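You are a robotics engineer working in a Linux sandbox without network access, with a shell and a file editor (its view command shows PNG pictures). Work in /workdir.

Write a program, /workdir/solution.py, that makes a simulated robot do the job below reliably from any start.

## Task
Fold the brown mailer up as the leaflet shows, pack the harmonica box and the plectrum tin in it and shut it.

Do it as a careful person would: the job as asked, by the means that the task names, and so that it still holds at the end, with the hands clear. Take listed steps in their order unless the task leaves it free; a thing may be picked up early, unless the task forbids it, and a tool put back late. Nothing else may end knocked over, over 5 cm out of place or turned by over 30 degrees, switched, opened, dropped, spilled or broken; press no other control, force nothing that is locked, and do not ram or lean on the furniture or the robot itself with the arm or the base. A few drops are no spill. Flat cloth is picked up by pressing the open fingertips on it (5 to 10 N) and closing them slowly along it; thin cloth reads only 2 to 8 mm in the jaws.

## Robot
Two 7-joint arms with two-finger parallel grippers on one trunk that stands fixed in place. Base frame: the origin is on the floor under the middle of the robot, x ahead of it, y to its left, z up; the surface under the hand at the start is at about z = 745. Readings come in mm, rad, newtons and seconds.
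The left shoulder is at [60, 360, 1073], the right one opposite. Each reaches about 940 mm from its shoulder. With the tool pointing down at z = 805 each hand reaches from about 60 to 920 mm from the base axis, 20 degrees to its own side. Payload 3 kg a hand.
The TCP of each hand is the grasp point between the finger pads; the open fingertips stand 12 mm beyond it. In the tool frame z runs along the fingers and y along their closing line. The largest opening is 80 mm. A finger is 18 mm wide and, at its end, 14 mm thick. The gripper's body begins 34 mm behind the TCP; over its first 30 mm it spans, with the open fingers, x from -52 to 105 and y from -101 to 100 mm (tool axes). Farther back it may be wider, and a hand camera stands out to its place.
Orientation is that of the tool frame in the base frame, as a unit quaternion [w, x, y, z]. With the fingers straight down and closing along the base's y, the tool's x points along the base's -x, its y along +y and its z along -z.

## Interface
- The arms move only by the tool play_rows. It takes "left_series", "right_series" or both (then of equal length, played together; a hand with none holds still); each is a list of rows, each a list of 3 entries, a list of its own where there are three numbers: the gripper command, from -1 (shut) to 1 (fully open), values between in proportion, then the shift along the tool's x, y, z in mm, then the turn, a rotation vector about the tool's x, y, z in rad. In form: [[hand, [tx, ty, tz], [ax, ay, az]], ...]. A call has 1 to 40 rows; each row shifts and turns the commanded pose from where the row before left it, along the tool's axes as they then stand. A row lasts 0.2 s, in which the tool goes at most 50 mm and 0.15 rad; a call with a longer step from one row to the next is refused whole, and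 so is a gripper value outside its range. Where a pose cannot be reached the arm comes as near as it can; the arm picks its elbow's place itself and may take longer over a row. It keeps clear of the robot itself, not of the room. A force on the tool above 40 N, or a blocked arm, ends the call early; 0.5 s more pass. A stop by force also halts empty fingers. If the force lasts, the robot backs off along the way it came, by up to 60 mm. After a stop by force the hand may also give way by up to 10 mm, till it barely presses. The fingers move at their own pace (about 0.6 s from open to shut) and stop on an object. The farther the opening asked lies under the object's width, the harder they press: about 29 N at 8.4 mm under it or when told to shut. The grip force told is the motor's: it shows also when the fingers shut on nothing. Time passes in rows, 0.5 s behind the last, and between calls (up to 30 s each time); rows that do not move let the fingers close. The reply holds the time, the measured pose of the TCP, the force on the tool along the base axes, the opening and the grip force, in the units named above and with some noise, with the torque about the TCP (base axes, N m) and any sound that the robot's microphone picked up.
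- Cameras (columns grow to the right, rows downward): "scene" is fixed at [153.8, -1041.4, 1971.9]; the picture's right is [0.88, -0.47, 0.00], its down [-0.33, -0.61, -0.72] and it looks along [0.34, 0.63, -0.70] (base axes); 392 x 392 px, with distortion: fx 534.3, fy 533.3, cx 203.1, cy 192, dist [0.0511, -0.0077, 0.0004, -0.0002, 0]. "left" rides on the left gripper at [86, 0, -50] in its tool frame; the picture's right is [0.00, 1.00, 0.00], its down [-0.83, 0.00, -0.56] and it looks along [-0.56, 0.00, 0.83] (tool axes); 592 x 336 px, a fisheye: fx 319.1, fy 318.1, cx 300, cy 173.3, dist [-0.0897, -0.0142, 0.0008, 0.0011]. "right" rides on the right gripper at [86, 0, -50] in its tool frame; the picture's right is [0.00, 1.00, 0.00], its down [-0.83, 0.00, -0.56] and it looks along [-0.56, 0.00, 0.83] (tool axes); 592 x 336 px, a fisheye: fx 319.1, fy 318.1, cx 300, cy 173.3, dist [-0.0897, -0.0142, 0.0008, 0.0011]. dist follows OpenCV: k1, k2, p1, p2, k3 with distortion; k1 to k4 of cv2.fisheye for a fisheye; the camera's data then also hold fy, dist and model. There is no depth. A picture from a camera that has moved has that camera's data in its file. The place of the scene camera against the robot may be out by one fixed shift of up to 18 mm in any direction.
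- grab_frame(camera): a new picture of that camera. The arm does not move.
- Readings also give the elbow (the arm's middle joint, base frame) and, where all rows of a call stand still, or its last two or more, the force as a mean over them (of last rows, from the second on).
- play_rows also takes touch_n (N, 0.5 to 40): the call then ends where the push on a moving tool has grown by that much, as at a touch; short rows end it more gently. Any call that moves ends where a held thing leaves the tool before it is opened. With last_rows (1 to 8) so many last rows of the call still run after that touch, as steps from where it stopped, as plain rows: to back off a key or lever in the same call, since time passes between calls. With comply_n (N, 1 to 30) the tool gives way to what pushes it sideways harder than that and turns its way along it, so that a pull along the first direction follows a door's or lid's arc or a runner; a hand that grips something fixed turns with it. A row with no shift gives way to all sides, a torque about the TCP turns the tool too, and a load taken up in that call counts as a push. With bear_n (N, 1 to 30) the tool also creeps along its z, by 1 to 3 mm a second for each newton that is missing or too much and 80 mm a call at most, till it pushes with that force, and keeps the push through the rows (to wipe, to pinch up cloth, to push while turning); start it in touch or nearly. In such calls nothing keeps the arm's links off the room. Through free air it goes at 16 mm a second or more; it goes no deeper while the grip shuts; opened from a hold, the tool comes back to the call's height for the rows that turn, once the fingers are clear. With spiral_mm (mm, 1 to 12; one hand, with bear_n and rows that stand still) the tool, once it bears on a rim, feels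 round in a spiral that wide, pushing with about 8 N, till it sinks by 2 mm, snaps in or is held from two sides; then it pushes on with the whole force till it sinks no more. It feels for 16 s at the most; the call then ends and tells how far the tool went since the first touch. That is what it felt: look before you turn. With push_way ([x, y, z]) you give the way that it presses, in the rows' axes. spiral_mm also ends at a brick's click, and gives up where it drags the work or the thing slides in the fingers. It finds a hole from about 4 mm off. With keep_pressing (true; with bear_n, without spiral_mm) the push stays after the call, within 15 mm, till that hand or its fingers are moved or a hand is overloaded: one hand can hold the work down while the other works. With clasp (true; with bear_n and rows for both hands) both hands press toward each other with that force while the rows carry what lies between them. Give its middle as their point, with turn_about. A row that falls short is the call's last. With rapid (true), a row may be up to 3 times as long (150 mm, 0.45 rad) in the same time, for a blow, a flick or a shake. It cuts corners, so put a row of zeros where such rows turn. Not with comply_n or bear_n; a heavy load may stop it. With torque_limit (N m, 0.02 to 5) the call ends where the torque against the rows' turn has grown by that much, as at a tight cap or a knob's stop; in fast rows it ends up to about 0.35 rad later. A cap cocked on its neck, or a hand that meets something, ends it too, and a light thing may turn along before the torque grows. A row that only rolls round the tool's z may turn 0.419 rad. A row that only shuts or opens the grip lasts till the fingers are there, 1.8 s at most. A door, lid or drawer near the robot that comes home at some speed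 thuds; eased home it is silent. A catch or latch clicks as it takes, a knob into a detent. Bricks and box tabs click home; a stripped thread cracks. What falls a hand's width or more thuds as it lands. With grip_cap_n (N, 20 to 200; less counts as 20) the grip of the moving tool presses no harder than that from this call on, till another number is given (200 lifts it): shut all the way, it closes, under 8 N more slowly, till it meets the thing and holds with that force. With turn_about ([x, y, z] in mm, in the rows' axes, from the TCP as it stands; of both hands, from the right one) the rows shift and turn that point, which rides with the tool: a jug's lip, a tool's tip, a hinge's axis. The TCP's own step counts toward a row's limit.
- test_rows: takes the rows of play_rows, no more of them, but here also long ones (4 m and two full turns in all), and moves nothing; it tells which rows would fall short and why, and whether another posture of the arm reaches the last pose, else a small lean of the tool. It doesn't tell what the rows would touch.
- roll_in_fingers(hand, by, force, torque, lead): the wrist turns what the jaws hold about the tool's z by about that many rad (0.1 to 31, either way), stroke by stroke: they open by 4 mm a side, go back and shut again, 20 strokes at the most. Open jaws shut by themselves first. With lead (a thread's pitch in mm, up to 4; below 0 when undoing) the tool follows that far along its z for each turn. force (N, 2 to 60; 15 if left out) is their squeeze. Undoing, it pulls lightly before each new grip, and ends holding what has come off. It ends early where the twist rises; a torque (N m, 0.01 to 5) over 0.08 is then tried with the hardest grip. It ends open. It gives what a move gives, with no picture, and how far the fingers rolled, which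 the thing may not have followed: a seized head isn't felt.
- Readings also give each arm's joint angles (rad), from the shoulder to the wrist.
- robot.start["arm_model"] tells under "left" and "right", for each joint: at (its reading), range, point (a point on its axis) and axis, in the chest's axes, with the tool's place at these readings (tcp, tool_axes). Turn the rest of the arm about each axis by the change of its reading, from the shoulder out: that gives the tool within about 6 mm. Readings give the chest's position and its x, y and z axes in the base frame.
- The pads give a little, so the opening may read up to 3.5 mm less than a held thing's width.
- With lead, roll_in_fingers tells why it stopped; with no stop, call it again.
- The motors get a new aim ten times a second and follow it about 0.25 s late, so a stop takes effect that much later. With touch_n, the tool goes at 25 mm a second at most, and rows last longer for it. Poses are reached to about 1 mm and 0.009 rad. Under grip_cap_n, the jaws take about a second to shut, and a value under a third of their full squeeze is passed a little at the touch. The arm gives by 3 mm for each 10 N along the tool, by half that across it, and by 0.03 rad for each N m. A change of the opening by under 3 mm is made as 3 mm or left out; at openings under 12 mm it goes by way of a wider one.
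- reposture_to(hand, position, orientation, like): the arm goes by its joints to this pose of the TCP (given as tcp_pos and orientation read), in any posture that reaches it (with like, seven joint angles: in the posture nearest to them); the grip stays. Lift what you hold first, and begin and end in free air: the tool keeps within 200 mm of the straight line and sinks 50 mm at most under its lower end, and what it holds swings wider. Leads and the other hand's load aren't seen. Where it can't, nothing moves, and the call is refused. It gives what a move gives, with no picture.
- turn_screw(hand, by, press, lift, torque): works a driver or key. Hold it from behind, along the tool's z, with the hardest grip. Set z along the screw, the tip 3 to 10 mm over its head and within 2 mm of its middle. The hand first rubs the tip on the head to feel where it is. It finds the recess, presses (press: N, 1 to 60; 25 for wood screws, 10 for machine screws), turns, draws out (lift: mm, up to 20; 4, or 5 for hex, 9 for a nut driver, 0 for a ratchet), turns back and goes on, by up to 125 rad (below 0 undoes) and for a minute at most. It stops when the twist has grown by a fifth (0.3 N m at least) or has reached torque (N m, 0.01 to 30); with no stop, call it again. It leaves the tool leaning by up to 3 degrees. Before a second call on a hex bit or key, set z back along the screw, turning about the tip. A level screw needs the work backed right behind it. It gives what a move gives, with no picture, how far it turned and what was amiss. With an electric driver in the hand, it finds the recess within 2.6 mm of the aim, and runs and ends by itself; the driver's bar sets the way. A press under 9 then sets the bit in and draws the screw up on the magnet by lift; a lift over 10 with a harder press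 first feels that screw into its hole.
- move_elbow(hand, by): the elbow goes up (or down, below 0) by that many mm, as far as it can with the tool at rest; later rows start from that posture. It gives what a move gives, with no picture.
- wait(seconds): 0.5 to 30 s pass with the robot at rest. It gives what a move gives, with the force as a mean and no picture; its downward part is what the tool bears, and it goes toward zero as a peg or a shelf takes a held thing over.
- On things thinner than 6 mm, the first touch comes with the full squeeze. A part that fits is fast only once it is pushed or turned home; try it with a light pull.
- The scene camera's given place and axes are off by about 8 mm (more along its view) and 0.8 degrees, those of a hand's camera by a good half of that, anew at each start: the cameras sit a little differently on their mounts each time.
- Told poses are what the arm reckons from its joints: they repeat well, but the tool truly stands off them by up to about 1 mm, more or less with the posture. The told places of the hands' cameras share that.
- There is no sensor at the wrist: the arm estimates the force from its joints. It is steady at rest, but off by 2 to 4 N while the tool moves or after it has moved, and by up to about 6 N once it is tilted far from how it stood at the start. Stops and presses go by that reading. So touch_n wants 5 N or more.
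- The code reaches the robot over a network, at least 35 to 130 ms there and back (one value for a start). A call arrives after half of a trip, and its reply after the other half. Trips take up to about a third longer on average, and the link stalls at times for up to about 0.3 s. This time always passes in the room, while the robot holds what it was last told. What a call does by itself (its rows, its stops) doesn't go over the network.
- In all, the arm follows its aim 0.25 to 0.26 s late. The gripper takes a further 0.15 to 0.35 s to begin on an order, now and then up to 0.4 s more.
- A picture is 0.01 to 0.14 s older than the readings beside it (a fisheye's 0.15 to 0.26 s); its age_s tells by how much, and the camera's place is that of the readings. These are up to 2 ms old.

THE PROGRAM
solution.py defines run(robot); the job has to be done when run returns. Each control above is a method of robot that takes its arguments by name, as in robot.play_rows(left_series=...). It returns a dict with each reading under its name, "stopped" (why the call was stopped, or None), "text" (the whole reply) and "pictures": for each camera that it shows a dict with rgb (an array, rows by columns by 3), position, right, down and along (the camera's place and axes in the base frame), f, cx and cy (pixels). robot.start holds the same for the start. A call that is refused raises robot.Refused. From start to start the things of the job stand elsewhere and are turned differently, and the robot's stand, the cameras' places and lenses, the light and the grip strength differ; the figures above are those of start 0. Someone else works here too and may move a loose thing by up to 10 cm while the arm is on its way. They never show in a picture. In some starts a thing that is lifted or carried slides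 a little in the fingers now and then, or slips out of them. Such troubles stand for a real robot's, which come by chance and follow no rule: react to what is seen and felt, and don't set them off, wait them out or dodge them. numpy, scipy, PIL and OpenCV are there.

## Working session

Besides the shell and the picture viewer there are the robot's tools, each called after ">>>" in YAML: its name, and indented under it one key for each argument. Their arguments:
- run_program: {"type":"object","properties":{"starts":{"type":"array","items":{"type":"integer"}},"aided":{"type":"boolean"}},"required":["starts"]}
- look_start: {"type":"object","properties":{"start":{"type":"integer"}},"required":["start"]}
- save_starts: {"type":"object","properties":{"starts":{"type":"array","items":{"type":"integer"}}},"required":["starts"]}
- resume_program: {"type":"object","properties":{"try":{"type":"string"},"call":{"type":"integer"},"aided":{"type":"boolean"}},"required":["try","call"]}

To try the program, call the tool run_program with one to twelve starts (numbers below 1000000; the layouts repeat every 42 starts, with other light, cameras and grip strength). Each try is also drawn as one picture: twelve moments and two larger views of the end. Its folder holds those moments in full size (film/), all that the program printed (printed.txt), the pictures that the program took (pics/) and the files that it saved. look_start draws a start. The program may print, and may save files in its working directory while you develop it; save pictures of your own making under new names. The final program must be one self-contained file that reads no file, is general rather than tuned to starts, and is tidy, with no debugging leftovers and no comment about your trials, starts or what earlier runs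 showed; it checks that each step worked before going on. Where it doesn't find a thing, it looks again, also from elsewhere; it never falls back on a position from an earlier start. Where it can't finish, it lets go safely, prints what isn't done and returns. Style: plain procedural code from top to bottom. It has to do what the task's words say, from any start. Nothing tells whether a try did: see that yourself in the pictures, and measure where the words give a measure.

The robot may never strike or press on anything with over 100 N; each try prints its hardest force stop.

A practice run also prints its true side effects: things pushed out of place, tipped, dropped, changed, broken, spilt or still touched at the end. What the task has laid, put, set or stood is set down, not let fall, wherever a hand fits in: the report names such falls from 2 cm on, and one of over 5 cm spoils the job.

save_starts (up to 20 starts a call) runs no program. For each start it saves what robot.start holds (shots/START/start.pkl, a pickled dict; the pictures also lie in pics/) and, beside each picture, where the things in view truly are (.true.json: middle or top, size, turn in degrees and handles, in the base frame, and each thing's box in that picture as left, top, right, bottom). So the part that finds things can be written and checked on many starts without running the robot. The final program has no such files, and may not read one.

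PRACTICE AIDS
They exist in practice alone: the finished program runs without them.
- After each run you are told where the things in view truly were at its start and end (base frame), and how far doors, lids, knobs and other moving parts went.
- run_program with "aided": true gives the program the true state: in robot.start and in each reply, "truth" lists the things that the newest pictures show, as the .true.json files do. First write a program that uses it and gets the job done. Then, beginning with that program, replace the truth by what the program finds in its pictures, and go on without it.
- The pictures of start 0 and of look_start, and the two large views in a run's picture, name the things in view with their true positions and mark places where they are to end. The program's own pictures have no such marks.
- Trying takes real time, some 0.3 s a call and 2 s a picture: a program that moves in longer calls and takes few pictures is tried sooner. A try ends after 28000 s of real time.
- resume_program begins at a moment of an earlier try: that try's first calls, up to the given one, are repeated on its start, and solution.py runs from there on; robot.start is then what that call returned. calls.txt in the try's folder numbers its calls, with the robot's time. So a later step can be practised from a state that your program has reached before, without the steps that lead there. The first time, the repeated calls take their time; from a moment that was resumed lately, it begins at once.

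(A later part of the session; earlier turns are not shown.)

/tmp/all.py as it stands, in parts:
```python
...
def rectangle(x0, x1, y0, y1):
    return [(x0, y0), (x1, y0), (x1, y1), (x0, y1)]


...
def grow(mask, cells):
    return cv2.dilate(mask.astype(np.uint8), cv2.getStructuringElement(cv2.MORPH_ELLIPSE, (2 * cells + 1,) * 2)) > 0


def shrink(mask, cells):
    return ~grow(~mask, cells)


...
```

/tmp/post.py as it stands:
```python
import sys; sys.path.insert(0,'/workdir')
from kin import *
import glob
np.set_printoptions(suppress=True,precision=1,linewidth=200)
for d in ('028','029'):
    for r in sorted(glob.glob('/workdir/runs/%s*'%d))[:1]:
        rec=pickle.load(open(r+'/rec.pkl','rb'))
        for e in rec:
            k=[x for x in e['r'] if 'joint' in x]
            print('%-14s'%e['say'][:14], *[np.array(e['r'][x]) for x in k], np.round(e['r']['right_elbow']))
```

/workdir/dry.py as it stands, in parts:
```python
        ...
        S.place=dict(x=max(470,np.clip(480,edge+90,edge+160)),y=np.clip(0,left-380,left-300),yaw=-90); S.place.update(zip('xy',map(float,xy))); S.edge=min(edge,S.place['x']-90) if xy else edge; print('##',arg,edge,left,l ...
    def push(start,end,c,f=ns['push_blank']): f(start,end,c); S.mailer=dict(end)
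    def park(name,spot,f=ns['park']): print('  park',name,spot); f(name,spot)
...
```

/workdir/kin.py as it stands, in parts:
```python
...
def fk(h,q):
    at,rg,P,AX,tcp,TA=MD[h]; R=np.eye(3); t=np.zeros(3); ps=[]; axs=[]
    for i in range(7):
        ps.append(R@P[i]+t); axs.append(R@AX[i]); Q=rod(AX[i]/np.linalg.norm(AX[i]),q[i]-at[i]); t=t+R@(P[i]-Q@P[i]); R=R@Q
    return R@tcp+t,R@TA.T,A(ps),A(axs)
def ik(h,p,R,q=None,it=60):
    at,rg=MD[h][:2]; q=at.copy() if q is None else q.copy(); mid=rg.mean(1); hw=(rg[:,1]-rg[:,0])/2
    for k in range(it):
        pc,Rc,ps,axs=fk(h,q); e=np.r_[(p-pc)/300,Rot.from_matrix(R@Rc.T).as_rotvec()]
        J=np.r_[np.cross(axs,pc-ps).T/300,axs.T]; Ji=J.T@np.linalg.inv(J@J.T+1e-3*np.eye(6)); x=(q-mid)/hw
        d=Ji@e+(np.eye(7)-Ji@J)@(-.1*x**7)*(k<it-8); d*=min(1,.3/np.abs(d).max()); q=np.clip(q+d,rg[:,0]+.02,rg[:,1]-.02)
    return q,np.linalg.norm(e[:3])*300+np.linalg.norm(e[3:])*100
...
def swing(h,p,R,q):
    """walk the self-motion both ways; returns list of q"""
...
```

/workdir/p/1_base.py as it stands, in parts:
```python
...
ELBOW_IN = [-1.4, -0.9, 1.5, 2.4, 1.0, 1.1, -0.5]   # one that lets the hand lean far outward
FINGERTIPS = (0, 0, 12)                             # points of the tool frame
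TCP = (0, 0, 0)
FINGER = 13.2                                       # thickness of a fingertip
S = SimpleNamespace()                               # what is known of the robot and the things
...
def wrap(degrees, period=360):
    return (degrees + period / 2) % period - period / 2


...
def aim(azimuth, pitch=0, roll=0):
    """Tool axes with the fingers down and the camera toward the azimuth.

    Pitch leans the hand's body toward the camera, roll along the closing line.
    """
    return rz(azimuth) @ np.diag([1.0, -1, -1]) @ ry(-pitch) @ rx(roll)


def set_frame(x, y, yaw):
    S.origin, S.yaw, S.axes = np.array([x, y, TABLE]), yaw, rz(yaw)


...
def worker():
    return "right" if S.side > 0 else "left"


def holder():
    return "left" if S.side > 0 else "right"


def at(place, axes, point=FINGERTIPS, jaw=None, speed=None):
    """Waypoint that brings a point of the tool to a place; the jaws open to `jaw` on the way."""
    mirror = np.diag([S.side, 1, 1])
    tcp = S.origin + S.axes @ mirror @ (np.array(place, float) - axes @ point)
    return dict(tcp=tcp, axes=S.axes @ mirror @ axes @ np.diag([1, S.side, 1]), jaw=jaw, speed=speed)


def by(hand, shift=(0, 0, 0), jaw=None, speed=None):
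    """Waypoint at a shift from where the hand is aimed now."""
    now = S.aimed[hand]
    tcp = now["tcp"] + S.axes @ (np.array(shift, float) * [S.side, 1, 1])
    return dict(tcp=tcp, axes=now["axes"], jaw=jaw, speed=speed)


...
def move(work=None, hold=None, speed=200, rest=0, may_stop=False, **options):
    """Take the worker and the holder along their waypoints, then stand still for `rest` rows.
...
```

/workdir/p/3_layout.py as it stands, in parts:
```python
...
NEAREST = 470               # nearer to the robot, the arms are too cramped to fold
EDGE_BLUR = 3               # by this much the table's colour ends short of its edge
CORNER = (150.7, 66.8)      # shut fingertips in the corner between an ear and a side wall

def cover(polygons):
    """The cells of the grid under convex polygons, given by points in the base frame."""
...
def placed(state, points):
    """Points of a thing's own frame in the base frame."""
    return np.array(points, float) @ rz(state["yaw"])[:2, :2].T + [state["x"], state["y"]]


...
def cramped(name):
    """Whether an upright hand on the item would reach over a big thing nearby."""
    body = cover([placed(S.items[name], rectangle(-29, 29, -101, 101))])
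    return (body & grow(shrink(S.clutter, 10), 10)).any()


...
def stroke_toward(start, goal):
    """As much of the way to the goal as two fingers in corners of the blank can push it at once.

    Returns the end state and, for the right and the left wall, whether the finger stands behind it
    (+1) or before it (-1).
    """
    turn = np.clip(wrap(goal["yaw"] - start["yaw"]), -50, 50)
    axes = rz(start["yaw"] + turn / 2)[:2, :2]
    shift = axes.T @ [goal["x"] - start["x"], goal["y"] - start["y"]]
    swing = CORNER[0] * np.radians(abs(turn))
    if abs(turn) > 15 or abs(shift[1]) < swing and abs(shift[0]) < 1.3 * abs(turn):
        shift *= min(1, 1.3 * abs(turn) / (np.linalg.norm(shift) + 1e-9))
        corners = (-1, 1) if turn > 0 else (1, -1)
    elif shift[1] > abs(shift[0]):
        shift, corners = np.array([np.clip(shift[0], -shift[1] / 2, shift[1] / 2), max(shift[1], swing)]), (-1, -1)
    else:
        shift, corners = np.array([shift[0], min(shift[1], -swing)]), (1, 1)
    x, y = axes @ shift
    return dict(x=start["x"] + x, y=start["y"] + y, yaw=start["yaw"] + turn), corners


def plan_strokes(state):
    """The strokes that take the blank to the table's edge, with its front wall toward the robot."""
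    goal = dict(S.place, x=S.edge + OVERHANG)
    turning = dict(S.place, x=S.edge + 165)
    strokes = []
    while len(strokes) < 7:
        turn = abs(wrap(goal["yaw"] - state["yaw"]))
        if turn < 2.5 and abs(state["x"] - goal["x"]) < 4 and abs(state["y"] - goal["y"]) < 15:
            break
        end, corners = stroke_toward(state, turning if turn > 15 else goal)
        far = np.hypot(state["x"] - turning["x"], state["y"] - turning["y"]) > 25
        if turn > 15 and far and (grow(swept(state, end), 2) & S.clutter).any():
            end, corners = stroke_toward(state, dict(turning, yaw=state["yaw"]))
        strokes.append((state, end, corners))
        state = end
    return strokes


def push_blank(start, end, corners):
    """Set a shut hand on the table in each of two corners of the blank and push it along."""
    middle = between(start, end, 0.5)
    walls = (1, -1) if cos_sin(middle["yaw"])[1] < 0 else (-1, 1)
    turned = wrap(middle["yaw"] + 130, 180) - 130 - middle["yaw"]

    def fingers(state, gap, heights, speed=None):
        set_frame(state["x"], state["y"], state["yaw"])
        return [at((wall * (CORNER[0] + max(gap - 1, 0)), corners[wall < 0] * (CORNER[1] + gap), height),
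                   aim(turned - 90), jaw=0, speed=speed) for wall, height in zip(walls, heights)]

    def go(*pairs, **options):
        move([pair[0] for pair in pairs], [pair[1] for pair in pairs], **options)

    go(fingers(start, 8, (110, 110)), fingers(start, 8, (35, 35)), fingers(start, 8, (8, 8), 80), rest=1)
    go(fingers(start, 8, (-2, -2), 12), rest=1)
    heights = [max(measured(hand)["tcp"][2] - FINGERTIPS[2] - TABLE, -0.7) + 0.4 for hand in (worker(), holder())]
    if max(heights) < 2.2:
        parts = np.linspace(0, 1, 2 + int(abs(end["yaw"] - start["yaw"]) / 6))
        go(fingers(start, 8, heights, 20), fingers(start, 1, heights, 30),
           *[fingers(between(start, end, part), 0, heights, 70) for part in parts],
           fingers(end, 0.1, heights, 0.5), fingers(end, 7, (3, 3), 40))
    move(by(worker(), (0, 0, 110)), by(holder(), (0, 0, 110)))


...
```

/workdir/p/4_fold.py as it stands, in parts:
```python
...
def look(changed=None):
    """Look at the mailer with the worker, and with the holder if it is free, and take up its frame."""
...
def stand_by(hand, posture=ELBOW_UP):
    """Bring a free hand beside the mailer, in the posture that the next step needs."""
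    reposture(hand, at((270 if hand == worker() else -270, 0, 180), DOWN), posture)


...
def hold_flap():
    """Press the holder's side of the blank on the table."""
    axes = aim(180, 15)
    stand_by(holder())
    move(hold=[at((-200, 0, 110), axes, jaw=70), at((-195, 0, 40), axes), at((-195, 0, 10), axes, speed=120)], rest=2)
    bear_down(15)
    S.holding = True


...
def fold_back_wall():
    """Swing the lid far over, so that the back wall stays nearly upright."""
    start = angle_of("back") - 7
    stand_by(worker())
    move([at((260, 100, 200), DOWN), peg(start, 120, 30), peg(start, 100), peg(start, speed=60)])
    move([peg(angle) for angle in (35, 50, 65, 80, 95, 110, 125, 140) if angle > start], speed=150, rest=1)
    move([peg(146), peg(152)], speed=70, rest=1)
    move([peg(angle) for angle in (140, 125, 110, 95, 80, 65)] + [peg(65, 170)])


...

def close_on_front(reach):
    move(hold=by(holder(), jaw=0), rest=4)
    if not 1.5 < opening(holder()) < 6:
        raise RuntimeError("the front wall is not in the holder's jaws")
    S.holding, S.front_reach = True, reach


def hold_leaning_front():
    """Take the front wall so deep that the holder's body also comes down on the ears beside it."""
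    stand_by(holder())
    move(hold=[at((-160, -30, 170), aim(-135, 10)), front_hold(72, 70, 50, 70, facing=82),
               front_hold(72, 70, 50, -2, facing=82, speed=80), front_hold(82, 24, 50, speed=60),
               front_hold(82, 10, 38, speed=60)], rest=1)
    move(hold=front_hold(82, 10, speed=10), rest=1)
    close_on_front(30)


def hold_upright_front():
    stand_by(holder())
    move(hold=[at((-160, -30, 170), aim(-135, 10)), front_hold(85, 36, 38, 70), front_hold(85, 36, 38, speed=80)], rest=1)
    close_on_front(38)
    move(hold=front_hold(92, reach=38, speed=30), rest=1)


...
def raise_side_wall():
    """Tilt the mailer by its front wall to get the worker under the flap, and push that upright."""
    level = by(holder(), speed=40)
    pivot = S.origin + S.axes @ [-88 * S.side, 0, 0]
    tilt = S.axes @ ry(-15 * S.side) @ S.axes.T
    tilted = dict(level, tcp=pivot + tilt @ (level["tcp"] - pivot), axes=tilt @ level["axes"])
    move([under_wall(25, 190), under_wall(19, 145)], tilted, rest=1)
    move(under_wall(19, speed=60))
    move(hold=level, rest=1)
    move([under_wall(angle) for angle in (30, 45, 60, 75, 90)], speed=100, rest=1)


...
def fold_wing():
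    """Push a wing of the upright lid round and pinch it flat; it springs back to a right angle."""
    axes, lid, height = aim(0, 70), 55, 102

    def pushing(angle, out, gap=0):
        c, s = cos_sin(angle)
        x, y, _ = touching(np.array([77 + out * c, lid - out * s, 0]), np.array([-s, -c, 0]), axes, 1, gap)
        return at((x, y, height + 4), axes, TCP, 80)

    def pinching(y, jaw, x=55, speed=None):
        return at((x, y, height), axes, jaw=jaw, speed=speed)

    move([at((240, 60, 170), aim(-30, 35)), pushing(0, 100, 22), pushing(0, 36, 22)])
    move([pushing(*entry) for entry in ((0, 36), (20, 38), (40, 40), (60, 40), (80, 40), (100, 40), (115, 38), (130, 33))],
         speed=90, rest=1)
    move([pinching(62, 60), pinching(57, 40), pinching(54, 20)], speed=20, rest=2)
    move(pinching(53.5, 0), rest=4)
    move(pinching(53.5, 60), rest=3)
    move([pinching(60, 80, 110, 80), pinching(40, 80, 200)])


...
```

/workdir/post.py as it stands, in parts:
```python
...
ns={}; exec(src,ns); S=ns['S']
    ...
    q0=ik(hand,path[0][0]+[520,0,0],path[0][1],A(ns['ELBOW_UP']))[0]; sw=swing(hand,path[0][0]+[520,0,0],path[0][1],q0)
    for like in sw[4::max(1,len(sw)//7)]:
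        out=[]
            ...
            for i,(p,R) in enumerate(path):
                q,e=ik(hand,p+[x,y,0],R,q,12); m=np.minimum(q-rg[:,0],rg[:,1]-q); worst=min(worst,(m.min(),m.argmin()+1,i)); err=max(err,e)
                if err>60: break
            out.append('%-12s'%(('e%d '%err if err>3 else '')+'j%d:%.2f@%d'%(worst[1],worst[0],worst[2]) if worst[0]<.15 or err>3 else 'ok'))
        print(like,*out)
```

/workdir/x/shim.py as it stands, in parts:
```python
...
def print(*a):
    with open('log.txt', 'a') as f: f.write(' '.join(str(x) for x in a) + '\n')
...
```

```bash
cd /workdir; cat > /tmp/p3.py <<'E'
import sys; sys.argv=['']; exec(open('/workdir/post.py').read().split("places=")[0])
np.set_printoptions(precision=2)
S.side=1
for nm,h,f in (('holder','left',lambda:ns['front_hold'](92)),('worker','right',lambda:ns['astride_wall'](90,25,0,15))):
  for x,y in ((470,0),(470,95),(470,-95),(560,0)):
    ns['set_frame'](x,y,-90); w=f(); q0=ik(h,w['tcp'],w['axes'],A(ns['ELBOW_UP']))[0]; sw=swing(h,w['tcp'],w['axes'],q0); print(nm,x,y,len(sw))
    if y==-95 or x==560: continue
    for q in sw[3::len(sw)//9]:
        ps=fk(h,q)[2]; print('   ',q,'wrist',np.round(S.axes.T@(ps[5]-S.origin)),'elbow',np.round(ps[3]))
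E
python3 /tmp/p3.py
```

```text
holder 470 0 201
    [ 2.17  1.63 -1.36  2.44  1.96  1.58 -1.85] wrist [ -82. -133.  242.] elbow [ -51.   55. 1037.]
    [ 1.99  1.05 -1.2   2.41  1.67  1.05 -1.97] wrist [ -73. -129.  244.] elbow [  12.   65. 1204.]
    [ 1.62  0.6  -0.83  2.41  1.39  0.6  -1.95] wrist [ -75. -130.  244.] elbow [ 109.  132. 1301.]
    [ 1.09  0.42 -0.31  2.45  1.1   0.33 -1.81] wrist [ -87. -134.  242.] elbow [ 175.  193. 1329.]
    [ 0.56  0.4   0.17  2.5   0.7   0.18 -1.54] wrist [-110. -136.  237.] elbow [ 219.  243. 1333.]
    [ 0.19  0.43  0.44  2.55  0.11  0.11 -1.09] wrist [-146. -127.  229.] elbow [ 250.  287. 1328.]
    [-0.09  0.51  0.59  2.52 -0.54  0.14 -0.6 ] wrist [-178.  -99.  221.] elbow [ 278.  332. 1315.]
    [-0.44  0.72  0.87  2.44 -1.13  0.35 -0.18] wrist [-191.  -65.  217.] elbow [ 312.  410. 1275.]
    [-0.77  1.16  1.16  2.41 -1.53  0.8  -0.04] wrist [-193.  -52.  216.] elbow [ 331.  515. 1168.]
holder 470 95 213
    [ 2.1   1.64 -1.34  2.59  1.97  1.64 -2.06] wrist [ -66. -125.  246.] elbow [ -30.   49. 1032.]
    [ 1.91  1.02 -1.23  2.55  1.69  1.08 -2.19] wrist [ -57. -120.  248.] elbow [  38.   67. 1215.]
    [ 1.53  0.53 -0.89  2.56  1.42  0.59 -2.18] wrist [ -57. -120.  247.] elbow [ 132.  158. 1319.]
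    [ 0.95  0.34 -0.33  2.58  1.18  0.32 -2.07] wrist [ -66. -125.  246.] elbow [ 187.  229. 1344.]
    [ 0.35  0.32  0.22  2.63  0.85  0.17 -1.84] wrist [ -83. -133.  242.] elbow [ 219.  282. 1347.]
    [-0.08  0.36  0.54  2.69  0.27  0.08 -1.41] wrist [-120. -135.  234.] elbow [ 242.  332. 1343.]
    [-0.33  0.43  0.63  2.68 -0.43  0.09 -0.88] wrist [-161. -117.  225.] elbow [ 258.  376. 1332.]
    [-0.65  0.6   0.84  2.6  -1.07  0.26 -0.42] wrist [-185.  -85.  219.] elbow [ 276.  448. 1302.]
    [-1.03  1.06  1.14  2.55 -1.5   0.72 -0.22] wrist [-191.  -68.  217.] elbow [ 274.  572. 1198.]
    [-1.26  1.66  1.27  2.56 -1.78  1.29 -0.26] wrist [-190.  -71.  218.] elbow [ 229.  634. 1021.]
holder 470 -95 187
holder 560 0 181
worker 470 0 174
    [-0.68  1.64  1.44  2.18 -1.74  1.77  1.5 ] wrist [118.  -7. 259.] elbow [ 356. -494. 1039.]
    [-0.57  1.16  1.23  2.17 -1.43  1.33  1.51] wrist [118.  -6. 259.] elbow [ 355. -455. 1174.]
    [-0.32  0.76  0.93  2.2  -1.11  0.96  1.41] wrist [117. -15. 259.] elbow [ 322. -376. 1268.]
    [ 0.08  0.54  0.52  2.24 -0.78  0.72  1.23] wrist [113. -31. 258.] elbow [ 279. -301. 1308.]
    [ 0.57  0.46  0.05  2.27 -0.45  0.6   1.01] wrist [105. -48. 255.] elbow [ 239. -242. 1319.]
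    [ 1.02  0.49 -0.37  2.29 -0.08  0.54  0.76] wrist [ 92. -65. 251.] elbow [ 199. -191. 1315.]
    [ 1.41  0.62 -0.71  2.28  0.35  0.57  0.45] wrist [ 70. -80. 245.] elbow [ 151. -137. 1294.]
    [ 1.72  0.87 -0.99  2.23  0.81  0.74  0.15] wrist [ 46. -88. 238.] elbow [  89.  -82. 1242.]
    [ 1.93  1.27 -1.23  2.19  1.22  1.07 -0.06] wrist [ 28. -88. 234.] elbow [  24.  -43. 1141.]
worker 470 95 161
    [ 1.99  1.64 -1.41  1.95  1.43  1.45  0.07] wrist [ 39. -88. 237.] elbow [   5.  -40. 1038.]
    [ 1.89  1.24 -1.18  1.97  1.1   1.11  0.16] wrist [ 47. -88. 239.] elbow [  36.  -42. 1145.]
    [ 1.69  0.92 -0.92  2.01  0.72  0.85  0.35] wrist [ 62. -83. 243.] elbow [  92.  -73. 1225.]
    [ 1.4   0.71 -0.62  2.04  0.32  0.72  0.6 ] wrist [ 81. -73. 248.] elbow [ 150. -116. 1270.]
    [ 1.05  0.6  -0.28  2.05 -0.06  0.69  0.85] wrist [ 97. -59. 253.] elbow [ 201. -160. 1289.]
    [ 0.66  0.58  0.1   2.04 -0.39  0.73  1.08] wrist [108. -43. 256.] elbow [ 246. -204. 1292.]
    [ 0.26  0.67  0.52  2.01 -0.72  0.85  1.28] wrist [115. -26. 258.] elbow [ 293. -257. 1277.]
    [-0.07  0.87  0.89  1.97 -1.04  1.06  1.45] wrist [118. -12. 259.] elbow [ 339. -315. 1237.]
    [-0.29  1.2   1.2   1.95 -1.36  1.37  1.55] wrist [118.  -3. 259.] elbow [ 375. -372. 1159.]
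    [-0.39  1.61  1.44  1.94 -1.67  1.73  1.56] wrist [118.  -2. 259.] elbow [ 383. -404. 1051.]
worker 470 -95 185
worker 560 0 161
```

```bash
cd /workdir; sed -i 's/^ELBOW_UP = .*/ELBOW_UP = [-0.8, 0.8, 1.0, 2.3, -0.8, 0.8, 0.7]    # a posture that keeps the two wrists apart/' p/1_base.py; python3 dry.py 30 22 30:470:-70  > /tmp/d1.txt & python3 dry.py 26 27 36 > /tmp/d2.txt; wait; cat /tmp/d1.txt /tmp/d2.txt | grep -v -e park -e "The mailer is"
```

```text
## 30 280.0 375.0 [470, np.float64(0.0), -90]
  437s fold_wing:1122 rj2=0.02@14
## 22 480.0 275.0 [np.float64(570.0), np.float64(-25.0), -90]
  419s fold_wing:1122 rj2=0.02@14
## 30:470:-70 280.0 375.0 [470.0, -70.0, -90]
  439s fold_front_wall:914 rj4=0.03@12; fold_wing:1122 rj2=0.02@14
## 26 280 475 [470, np.int64(95), -90]
  434s start_back_wall:882 lj4=0.05@6; fold_wing-:1122 lj2=0.04@10; fold_wing:1122 rj2=0.02@14; fold_wing:1122 errr=-4.57@14
## 27 380 475 [np.int64(480), np.int64(95), -90]
  416s fold_wing:1122 rj2=0.02@14; fold_wing:1122 errr=-4.65@14
## 36 430.0 425.0 [np.float64(520.0), np.float64(45.0), -90]
  419s fold_wing:1122 rj2=0.02@14
```

```bash
cd /workdir; python3 - <<'E'
s=open('post.py').read()
s=s.replace("for like in sw[4::max(1,len(sw)//7)]:","for like in map(A,(ns['ELBOW_UP'],[-0.4,0.6,0.7,2.2,-0.5,0.6,0.7],[0.1,0.15,0.1,2,0,1,0.2],[-1,-.3,1.2,2.5,.4,.8,0],ns['ELBOW_IN'])):")
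s=s.replace("err=0\n","err=0; low=9999\n").replace("err=max(err,e)\n","err=max(err,e); low=min(low,fk(hand,q)[2][3][2])\n").replace("else 'ok'))","else 'ok %d'%low))")
open('post.py','w').write(s)
E
python3 post.py fold_wing fold_tuck fold_back_wall > /tmp/d1.txt & python3 post.py hold_top hold_flap shut_lid > /tmp/d2.txt; wait; cat /tmp/d1.txt /tmp/d2.txt
```

```text
## fold_wing 21
[-0.8  0.8  1.   2.3 -0.8  0.8  0.7] j2:0.07@12   j2:0.04@12   j2:0.02@12   j2:0.08@12   j2:0.02@12   j2:0.05@12   j2:0.03@12  
[-0.4  0.6  0.7  2.2 -0.5  0.6  0.7] ok 1276      ok 1272      ok 1239      ok 1153      j2:0.08@12   j2:0.14@12   j2:0.09@12  
[0.1 0.1 0.1 2.  0.  1.  0.2] ok 1286      ok 1288      ok 1279      ok 1252      ok 1214      ok 1191      ok 1169     
[-1.  -0.3  1.2  2.5  0.4  0.8  0. ] ok 1274      ok 1265      ok 1219      ok 1085      ok 1202      j2:0.08@12   j2:0.05@12  
[-1.4 -0.9  1.5  2.4  1.   1.1 -0.5] ok 1223      ok 1241      ok 1230      ok 1188      ok 1192      ok 1162      ok 1160     
## fold_tuck 35
[-0.8  0.8  1.   2.3 -0.8  0.8  0.7] ok 1206      ok 1185      ok 1154      ok 1175      ok 1099      ok 1108      e3 j2:0.34@25
[-0.4  0.6  0.7  2.2 -0.5  0.6  0.7] ok 1259      ok 1232      ok 1191      ok 1212      ok 1115      ok 1124      e3 j4:0.36@26
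[0.1 0.1 0.1 2.  0.  1.  0.2] ok 1284      ok 1256      ok 1211      ok 1239      ok 1129      ok 1145      ok 1046     
[-1.  -0.3  1.2  2.5  0.4  0.8  0. ] ok 1256      ok 1228      ok 1186      ok 1209      ok 1094      ok 1116      e3 j2:0.36@25
[-1.4 -0.9  1.5  2.4  1.   1.1 -0.5] ok 1206      ok 1180      ok 1143      ok 1166      ok 1090      ok 1098      e4 j2:0.31@25
## fold_back_wall 45
[-0.8  0.8  1.   2.3 -0.8  0.8  0.7] j4:0.09@30   ok 1065      ok 1056      ok 1061      j2:0.14@12   e695 j4:0.02@15 e22 j2:0.09@12
[-0.4  0.6  0.7  2.2 -0.5  0.6  0.7] j4:0.10@30   ok 1087      ok 1069      ok 1082      ok 1049      e632 j4:0.02@15 e22 j2:0.10@13
[0.1 0.1 0.1 2.  0.  1.  0.2] ok 1214      ok 1197      ok 1165      ok 1146      ok 1088      e13 j2:0.17@13 e23 j2:0.14@13
[-1.  -0.3  1.2  2.5  0.4  0.8  0. ] j4:0.10@30   ok 1163      ok 1145      ok 1071      ok 1075      e663 j4:0.02@15 e22 j2:0.10@12
[-1.4 -0.9  1.5  2.4  1.   1.1 -0.5] ok 1161      ok 1155      ok 1137      ok 1106      ok 1072      e53 j1:0.02@11 e99 j4:0.02@15
## hold_top 12
[-0.8  0.8  1.   2.3 -0.8  0.8  0.7] ok 1085      ok 1115      ok 1147      ok 1098      ok 1165      ok 1119      ok 1137     
[-0.4  0.6  0.7  2.2 -0.5  0.6  0.7] ok 1278      ok 1307      ok 1317      ok 1174      ok 1267      ok 1186      ok 1211     
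[0.1 0.1 0.1 2.  0.  1.  0.2] ok 1324      ok 1336      ok 1340      ok 1297      ok 1317      ok 1281      ok 1288     
[-1.  -0.3  1.2  2.5  0.4  0.8  0. ] ok 1243      ok 1294      ok 1312      ok 1266      ok 1233      ok 1150      ok 1175     
[-1.4 -0.9  1.5  2.4  1.   1.1 -0.5] ok 1273      ok 1283      ok 1294      ok 1254      ok 1258      ok 1231      ok 1232     
## hold_flap 15
[-0.8  0.8  1.   2.3 -0.8  0.8  0.7] ok 1225      ok 1217      ok 1202      ok 1192      ok 1203      ok 1173      ok 1177     
[-0.4  0.6  0.7  2.2 -0.5  0.6  0.7] ok 1301      ok 1321      ok 1330      ok 1248      ok 1288      ok 1224      ok 1233     
[0.1 0.1 0.1 2.  0.  1.  0.2] ok 1318      ok 1331      ok 1338      ok 1293      ok 1318      ok 1279      ok 1288     
[-1.  -0.3  1.2  2.5  0.4  0.8  0. ] ok 1291      ok 1319      ok 1329      ok 1264      ok 1268      ok 1201      ok 1209     
[-1.4 -0.9  1.5  2.4  1.   1.1 -0.5] ok 1259      ok 1283      ok 1294      ok 1232      ok 1263      ok 1216      ok 1224     
## shut_lid 34
[-0.8  0.8  1.   2.3 -0.8  0.8  0.7] ok 1240      ok 1222      ok 1190      ok 1207      ok 1129      ok 1139      e232 j4:0.02@17
[-0.4  0.6  0.7  2.2 -0.5  0.6  0.7] ok 1289      ok 1256      ok 1209      ok 1236      ok 1139      ok 1152      e223 j4:0.02@17
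[0.1 0.1 0.1 2.  0.  1.  0.2] ok 1317      ok 1289      ok 1243      ok 1272      ok 1158      ok 1175      e216 j4:0.02@17
[-1.  -0.3  1.2  2.5  0.4  0.8  0. ] ok 1286      ok 1252      ok 1206      ok 1227      ok 1135      ok 1146      e226 j4:0.02@17
[-1.4 -0.9  1.5  2.4  1.   1.1 -0.5] ok 1255      ok 1224      ok 1184      ok 1210      ok 1126      ok 1136      e286 j4:0.02@17
```

```bash
cd /workdir; python3 - <<'E'
s=open('p/1_base.py').read()
a=s.index('ELBOW_UP ='); b=s.index('FINGERTIPS =')
s=s[:a]+'''ELBOW_UP = [0.1, 0.15, 0.1, 2.0, 0.0, 1.0, 0.2]     # the usual posture of an arm
ELBOW_OUT = [-0.8, 0.8, 1.0, 2.3, -0.8, 0.8, 0.7]   # one that keeps the two wrists apart
ELBOW_IN = [-1.4, -0.9, 1.5, 2.4, 1.0, 1.1, -0.5]   # one that lets the hand lean outward near the trunk
'''+s[b:]
open('p/1_base.py','w').write(s)
s=open('p/4_fold.py').read()
s=s.replace('''beside it."""
    stand_by(holder())''','''beside it."""
    stand_by(holder(), ELBOW_OUT)''').replace('''def hold_upright_front():
    stand_by(holder())''','''def hold_upright_front():
    stand_by(holder(), ELBOW_OUT)''')
s=s.replace('''    level = by(holder(), speed=40)
''','''    stand_by(worker(), ELBOW_OUT)
    level = by(holder(), speed=40)
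''')
s=s.replace('''    move([at((240, 60, 170), aim(-30, 35)), pushing''','''    stand_by(worker())
    move([at((240, 60, 170), aim(-30, 35)), pushing''')
s=s.replace("    S.holding, S.front_reach = True, reach","    S.holding = True").replace("def close_on_front(reach):","def close_on_front():").replace("close_on_front(30)","close_on_front()").replace("close_on_front(38)","close_on_front()")
open('p/4_fold.py','w').write(s)
s=open('p/5_pack.py').read()
s=s.replace('''    look()
    stand_by(worker())
    hold_upright_front()''','''    look()
    hold_upright_front()''')
open('p/5_pack.py','w').write(s)
s=open('p/3_layout.py').read()
s=s.replace('''    """Whether an upright hand on the item would reach over a big thing nearby."""
    body = cover([placed(S.items[name], rectangle(-29, 29, -101, 101))])
    return (body & grow(shrink(S.clutter, 10), 10)).any()''','''    """Whether the item lies too far away for an upright hand, or too near a big thing."""
    item = S.items[name]
    body = cover([placed(item, rectangle(-29, 29, -101, 101))])
    far = np.hypot(item["x"] - SHOULDER[0], abs(item["y"]) - SHOULDER[1]) > REACH
    return far or (body & grow(shrink(S.clutter, 10), 10)).any()''')
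s=s.replace("EDGE_BLUR = 3 ","SHOULDER = (60, 360)\nREACH = 790                 # from the shoulder, with the fingers down\nEDGE_BLUR = 3 ")
open('p/3_layout.py','w').write(s)
E
grep -n "def fold_side_walls" -A 18 p/5_pack.py; python3 dry.py 30 22 30:470:-70 2 > /tmp/d1.txt & python3 dry.py 26 27 36 > /tmp/d2.txt; wait; cat /tmp/d1.txt /tmp/d2.txt | grep -v -e park -e "The mailer is"
```

```text
122:def fold_side_walls():
123-    S.side = 1
124-    hold_leaning_front()
125-    lift_off_flap()
126-    straighten_walls()
127-    S.mailer.update(front=91, back=84)
128-    look({"back": (55, 95)})
129-    fold_side_wall()
130-    S.side = -1
131-    let_go_of_front()
132-    S.holding = False
133-    look()
134-    hold_upright_front()
135-    fold_side_wall()
136-
137-
138-def fold_lid_flaps():
139-    fold(fold_wing, near("wing"), 92, 70)
140-    S.side = 1
## 30 280.0 375.0 [470, np.float64(0.0), -90]
  437s 
## 22 480.0 275.0 [np.float64(570.0), np.float64(-25.0), -90]
  419s 
## 30:470:-70 280.0 375.0 [470.0, -70.0, -90]
  439s fold_front_wall:919 rj4=0.03@12
## 2 430.0 375.0 [np.float64(520.0), np.float64(0.0), -90]
  419s 
## 26 280 475 [470, np.int64(95), -90]
  434s start_back_wall:887 lj4=0.05@6
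## 27 380 475 [np.int64(480), np.int64(95), -90]
  416s 
## 36 430.0 425.0 [np.float64(520.0), np.float64(45.0), -90]
  419s 
```

```bash
cd /workdir; python3 dry.py $(for i in $(seq 0 20); do echo $i,a; done) > /tmp/d1.txt & python3 dry.py $(for i in $(seq 21 41); do echo $i,a; done) > /tmp/d2.txt; wait; cat /tmp/d1.txt /tmp/d2.txt | grep -v -e "The mailer is" | sed -e 's/np.int64//g; s/np.float64//g; s/  park \(.\).*/ P\1/' | tr '\n' ' ' | sed 's/##/\n/g' | cut -c1-260
```

```text
 0,a 430.0 325.0 [(520.0), (0.0), -90]  Pp   43s  
 1,a 330 375 [(480), (0), -90]  Pp   30s  
 2,a 430.0 375.0 [(520.0), (0.0), -90]  Pp   30s  
 3,a 280 475 [470, (95), -90]  Pp  Ph   61s go:762 lj4=0.04@10 
 4,a 380.0 325.0 [(480.0), (0.0), -90]  Pp   44s  
 5,a 330 425 [(480), (45), -90]  Pp   43s  
 6,a 380.0 325.0 [(480.0), (0.0), -90]  Ph   32s  
 7,a 380.0 425.0 [(480.0), (45.0), -90]  Pp   33s  
 8,a 280 425 [470, (45), -90]  Pp  Ph   73s  
 9,a 380.0 425.0 [(480.0), (45.0), -90]  Pp   32s  
 10,a 380 325 [(480), (0), -90]  Pp  Ph   47s  
 11,a 330.0 425.0 [(480.0), (45.0), -90]  Pp   83s go:762 rj7=0.02@19; go:762 errr=-245.58@0; push_blank:772 rj7=0.02@0; push_blank:772 errr=-130.37@2; shoot_both:539 rj7=0.02@0; shoot_both:539 errr=-260.05@20; go:762 wrists=177.81@14 
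 12,a 380.0 425.0 [(480.0), (45.0), -90]  Pp   41s  
 13,a 330.0 325.0 [(480.0), (0.0), -90]  Pp  Ph   48s  
 14,a 330 375 [(480), (0), -90]  Pp  Ph   85s go:762 wrists=195.97@12; go:762 hands=0.24@10; go:762 rj7=0.02@11; go:762 errr=-332.70@15; push_blank:772 rj7=0.02@0; shoot_both:539 rj7=0.02@0; shoot_both:539 errr=-280.14@21 
 15,a 330 375 [(480), (0), -90]  Pp   31s  
 16,a 380 425 [(480), (45), -90]  Pp   43s  
 17,a 430.0 325.0 [(520.0), (0.0), -90]  Ph   42s  
 18,a 380.0 325.0 [(480.0), (0.0), -90]  Pp  Ph   63s  
 19,a 430.0 375.0 [(520.0), (0.0), -90]  Pp   45s  
 20,a 380.0 425.0 [(480.0), (45.0), -90]  Pp   42s  
 21,a 280.0 275.0 [470, (-25.0), -90]  Pp  Ph   47s  
 22,a 480.0 275.0 [(570.0), (-25.0), -90]  Ph   33s  
 23,a 330 325 [(480), (0), -90]   13s  
 24,a 430.0 375.0 [(520.0), (0.0), -90]  Pp  Ph   46s  
 25,a 380.0 425.0 [(480.0), (45.0), -90]  Pp   43s  
 26,a 280 475 [470, (95), -90]  Pp  Ph   49s  
 27,a 380 475 [(480), (95), -90]  Pp   30s  
 28,a 380 375 [(480), (0), -90]  Ph   82s push_blank:772 rj7=0.02@2; push_blank:772 errr=-349.49@2; shoot_both:539 rj1=0.02@0; go:762 rj1=0.02@11; go:762 hands=1.58@10; go:762 errr=-375.17@13; shoot_both:539 errr=-406.93@8 
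 29,a 430.0 275.0 [(520.0), (-25.0), -90]  Ph   32s  
 30,a 280.0 375.0 [470, (0.0), -90]  Pp  Ph   51s  
 31,a 430.0 375.0 [(520.0), (0.0), -90]  Pp   29s  
 32,a 330 475 [(480), (95), -90]  Pp   31s  
 33,a 380.0 375.0 [(480.0), (0.0), -90]  Pp   42s  
 34,a 330 325 [(480), (0), -90]  Ph   58s  
 35,a 380.0 425.0 [(480.0), (45.0), -90]  Pp   58s  
 36,a 430.0 425.0 [(520.0), (45.0), -90]  Pp   32s  
 37,a 380.0 375.0 [(480.0), (0.0), -90]   25s  
 38,a 330.0 425.0 [(480.0), (45.0), -90]  Pp   29s  
 39,a 280.0 325.0 [470, (0.0), -90]  Pp  Ph   52s  
 40,a 430.0 275.0 [(520.0), (-25.0), -90]  Ph   30s  
 41,a 280.0 275.0 [470, (-25.0), -90]  Pp  Ph   51s  
```

```bash
cd /workdir; python3 - <<'E'
s=open('p/3_layout.py').read()
s=s.replace("CORNER = (150.7, 66.8)      # shut fingertips in the corner between an ear and a side wall","CORNER = (137.5, 58)        # the corner between an ear and a side wall")
s=s.replace('''    turn = np.clip(wrap(goal["yaw"] - start["yaw"]), -50, 50)
''','''    turn = np.clip(wrap(goal["yaw"] - start["yaw"]), -50, 50)
    in_line = (24 - np.sign(turn) * start["yaw"]) % 180     # after this turn the arms would cross
    if in_line > 10:
        turn = np.clip(turn, -in_line - 6, in_line + 6)
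''')
s=s.replace("swing = CORNER[0] * np.radians(abs(turn))","swing = 150 * np.radians(abs(turn))")
a=s.index("    walls = (1, -1) if"); b=s.index("    go(fingers(start, 8, (-2, -2), 12)")
s=s[:a]+'''    walls = sorted((1, -1), key=lambda wall: placed(middle, (wall * 150, corners[wall < 0] * 67))[1])
    axes = aim(180 - 90 * round(middle["yaw"] / 90))
    aside, along = CORNER + abs(axes @ (8.8, FINGER, 0))[:2]

    def fingers(state, gap, heights, speed=None):
        set_frame(state["x"], state["y"], state["yaw"])
        return [at((wall * (aside + max(gap - 1, 0)), corners[wall < 0] * (along + gap), height),
                   axes, jaw=0, speed=speed) for wall, height in zip(walls, heights)]

    def apart(state):
        """Raised hands, on their own sides of the table."""
        right, left = fingers(state, 8, (130, 130))
        spread = np.array([0, max(0, 300 - left["tcp"][1] + right["tcp"][1]) / 2, 0])
        return [dict(right, tcp=right["tcp"] - spread), dict(left, tcp=left["tcp"] + spread)]

    def go(*pairs, **options):
        move([pair[0] for pair in pairs], [pair[1] for pair in pairs], **options)

    go(apart(start), fingers(start, 8, (60, 60)), fingers(start, 8, (35, 35)), fingers(start, 8, (8, 8), 80), rest=1)
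'''+s[b:]
s=s.replace('''           fingers(end, 0.1, heights, 0.5), fingers(end, 7, (3, 3), 40))
    move(by(worker(), (0, 0, 110)), by(holder(), (0, 0, 110)))''','''           fingers(end, 0.1, heights, 0.5), fingers(end, 7, (3, 3), 40))
        start = end
    go(fingers(start, 8, (60, 60)), apart(start))''')
s=s.replace("while len(strokes) < 7","while len(strokes) < 8")
open('p/3_layout.py','w').write(s)
s=open('dry.py').read()
s=s.replace("f(start,end,c); S.mailer=dict(end)","f(start,end,c); S.mailer=dict(end); print('  push',np.round(list(end.values())),c)")
open('dry.py','w').write(s)
E
python3 dry.py 11,a 14,a 0,a > /tmp/d1.txt & python3 dry.py 28,a 3,a 19,a > /tmp/d2.txt; wait; cat /tmp/d1.txt /tmp/d2.txt | grep -v -e "The mailer is" | sed -e 's/np.int64//g; s/np.float64//g'
```

```text
## 11,a 330.0 425.0 [(480.0), (45.0), -90]
  park plectrum tin {'x': (652), 'y': (-268), 'yaw': -90}
  push [536.  62. 181.] (-1, 1)
  push [501.  48. 210.] (-1, 1)
  push [495.  45. 260.] (-1, 1)
  push [408.  45. 270.] (1, 1)
  80s go:772 lj1=0.07@19
## 14,a 330 375 [(480), (0), -90]
  park plectrum tin {'x': (648), 'y': (-288), 'yaw': -90}
  park harmonica box {'x': (708), 'y': (292), 'yaw': -90}
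  push [495.   0. -30.] (1, -1)
  push [495.   0. -80.] (1, -1)
  push [408.  -0. -90.] (1, 1)
  84s 
## 0,a 430.0 325.0 [(520.0), (0.0), -90]
  park plectrum tin {'x': (688), 'y': (-304), 'yaw': -90}
  push [595.   0. -90.] (-1, 1)
  push [508.   0. -90.] (1, 1)
  43s 
## 28,a 380 375 [(480), (0), -90]
  park harmonica box {'x': (724), 'y': (316), 'yaw': -90}
  push [545.  -0.   0.] (1, -1)
  push [545.   0. -30.] (1, -1)
  push [545.   0. -80.] (1, -1)
  push [458.  -0. -90.] (1, 1)
  81s go:772 wrists=243.28@14
## 3,a 280 475 [470, (95), -90]
  park plectrum tin {'x': (640), 'y': (-192), 'yaw': -90}
  park harmonica box {'x': (632), 'y': (368), 'yaw': -90}
  push [445.  95. -90.] (1, -1)
  push [358.  95. -90.] (1, 1)
  62s go:772 lj4=0.02@9; go:772 errl=-25.04@10
## 19,a 430.0 375.0 [(520.0), (0.0), -90]
  park plectrum tin {'x': (688), 'y': (-288), 'yaw': -90}
  push [595.   0. -90.] (-1, 1)
  push [508.   0. -90.] (1, 1)
  46s 
```

```bash
cd /workdir; python3 - <<'E'
s=open('p/3_layout.py').read()
s=s.replace("fingers(state, 8, (130, 130))","fingers(state, 8, (70, 70))").replace("fingers(start, 8, (60, 60)), fingers(start, 8, (35, 35))","fingers(start, 8, (35, 35))").replace("go(fingers(start, 8, (60, 60)), apart(start))","go(fingers(start, 8, (40, 40)), apart(start))")
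open('p/3_layout.py','w').write(s)
E
python3 dry.py 3,a 8,a 11,a | grep -v -e push -e park; ./mk truth
```

```text
## 3,a 280 475 [470, np.int64(95), -90]
The mailer is folded, packed and shut.
  60s go:772 lj4=0.02@8; go:772 errl=-24.78@10
## 8,a 280 425 [470, np.int64(45), -90]
The mailer is folded, packed and shut.
  72s go:772 lj4=0.07@9
## 11,a 330.0 425.0 [np.float64(480.0), np.float64(45.0), -90]
The mailer is folded, packed and shut.
  78s go:772 lj1=0.04@18
```

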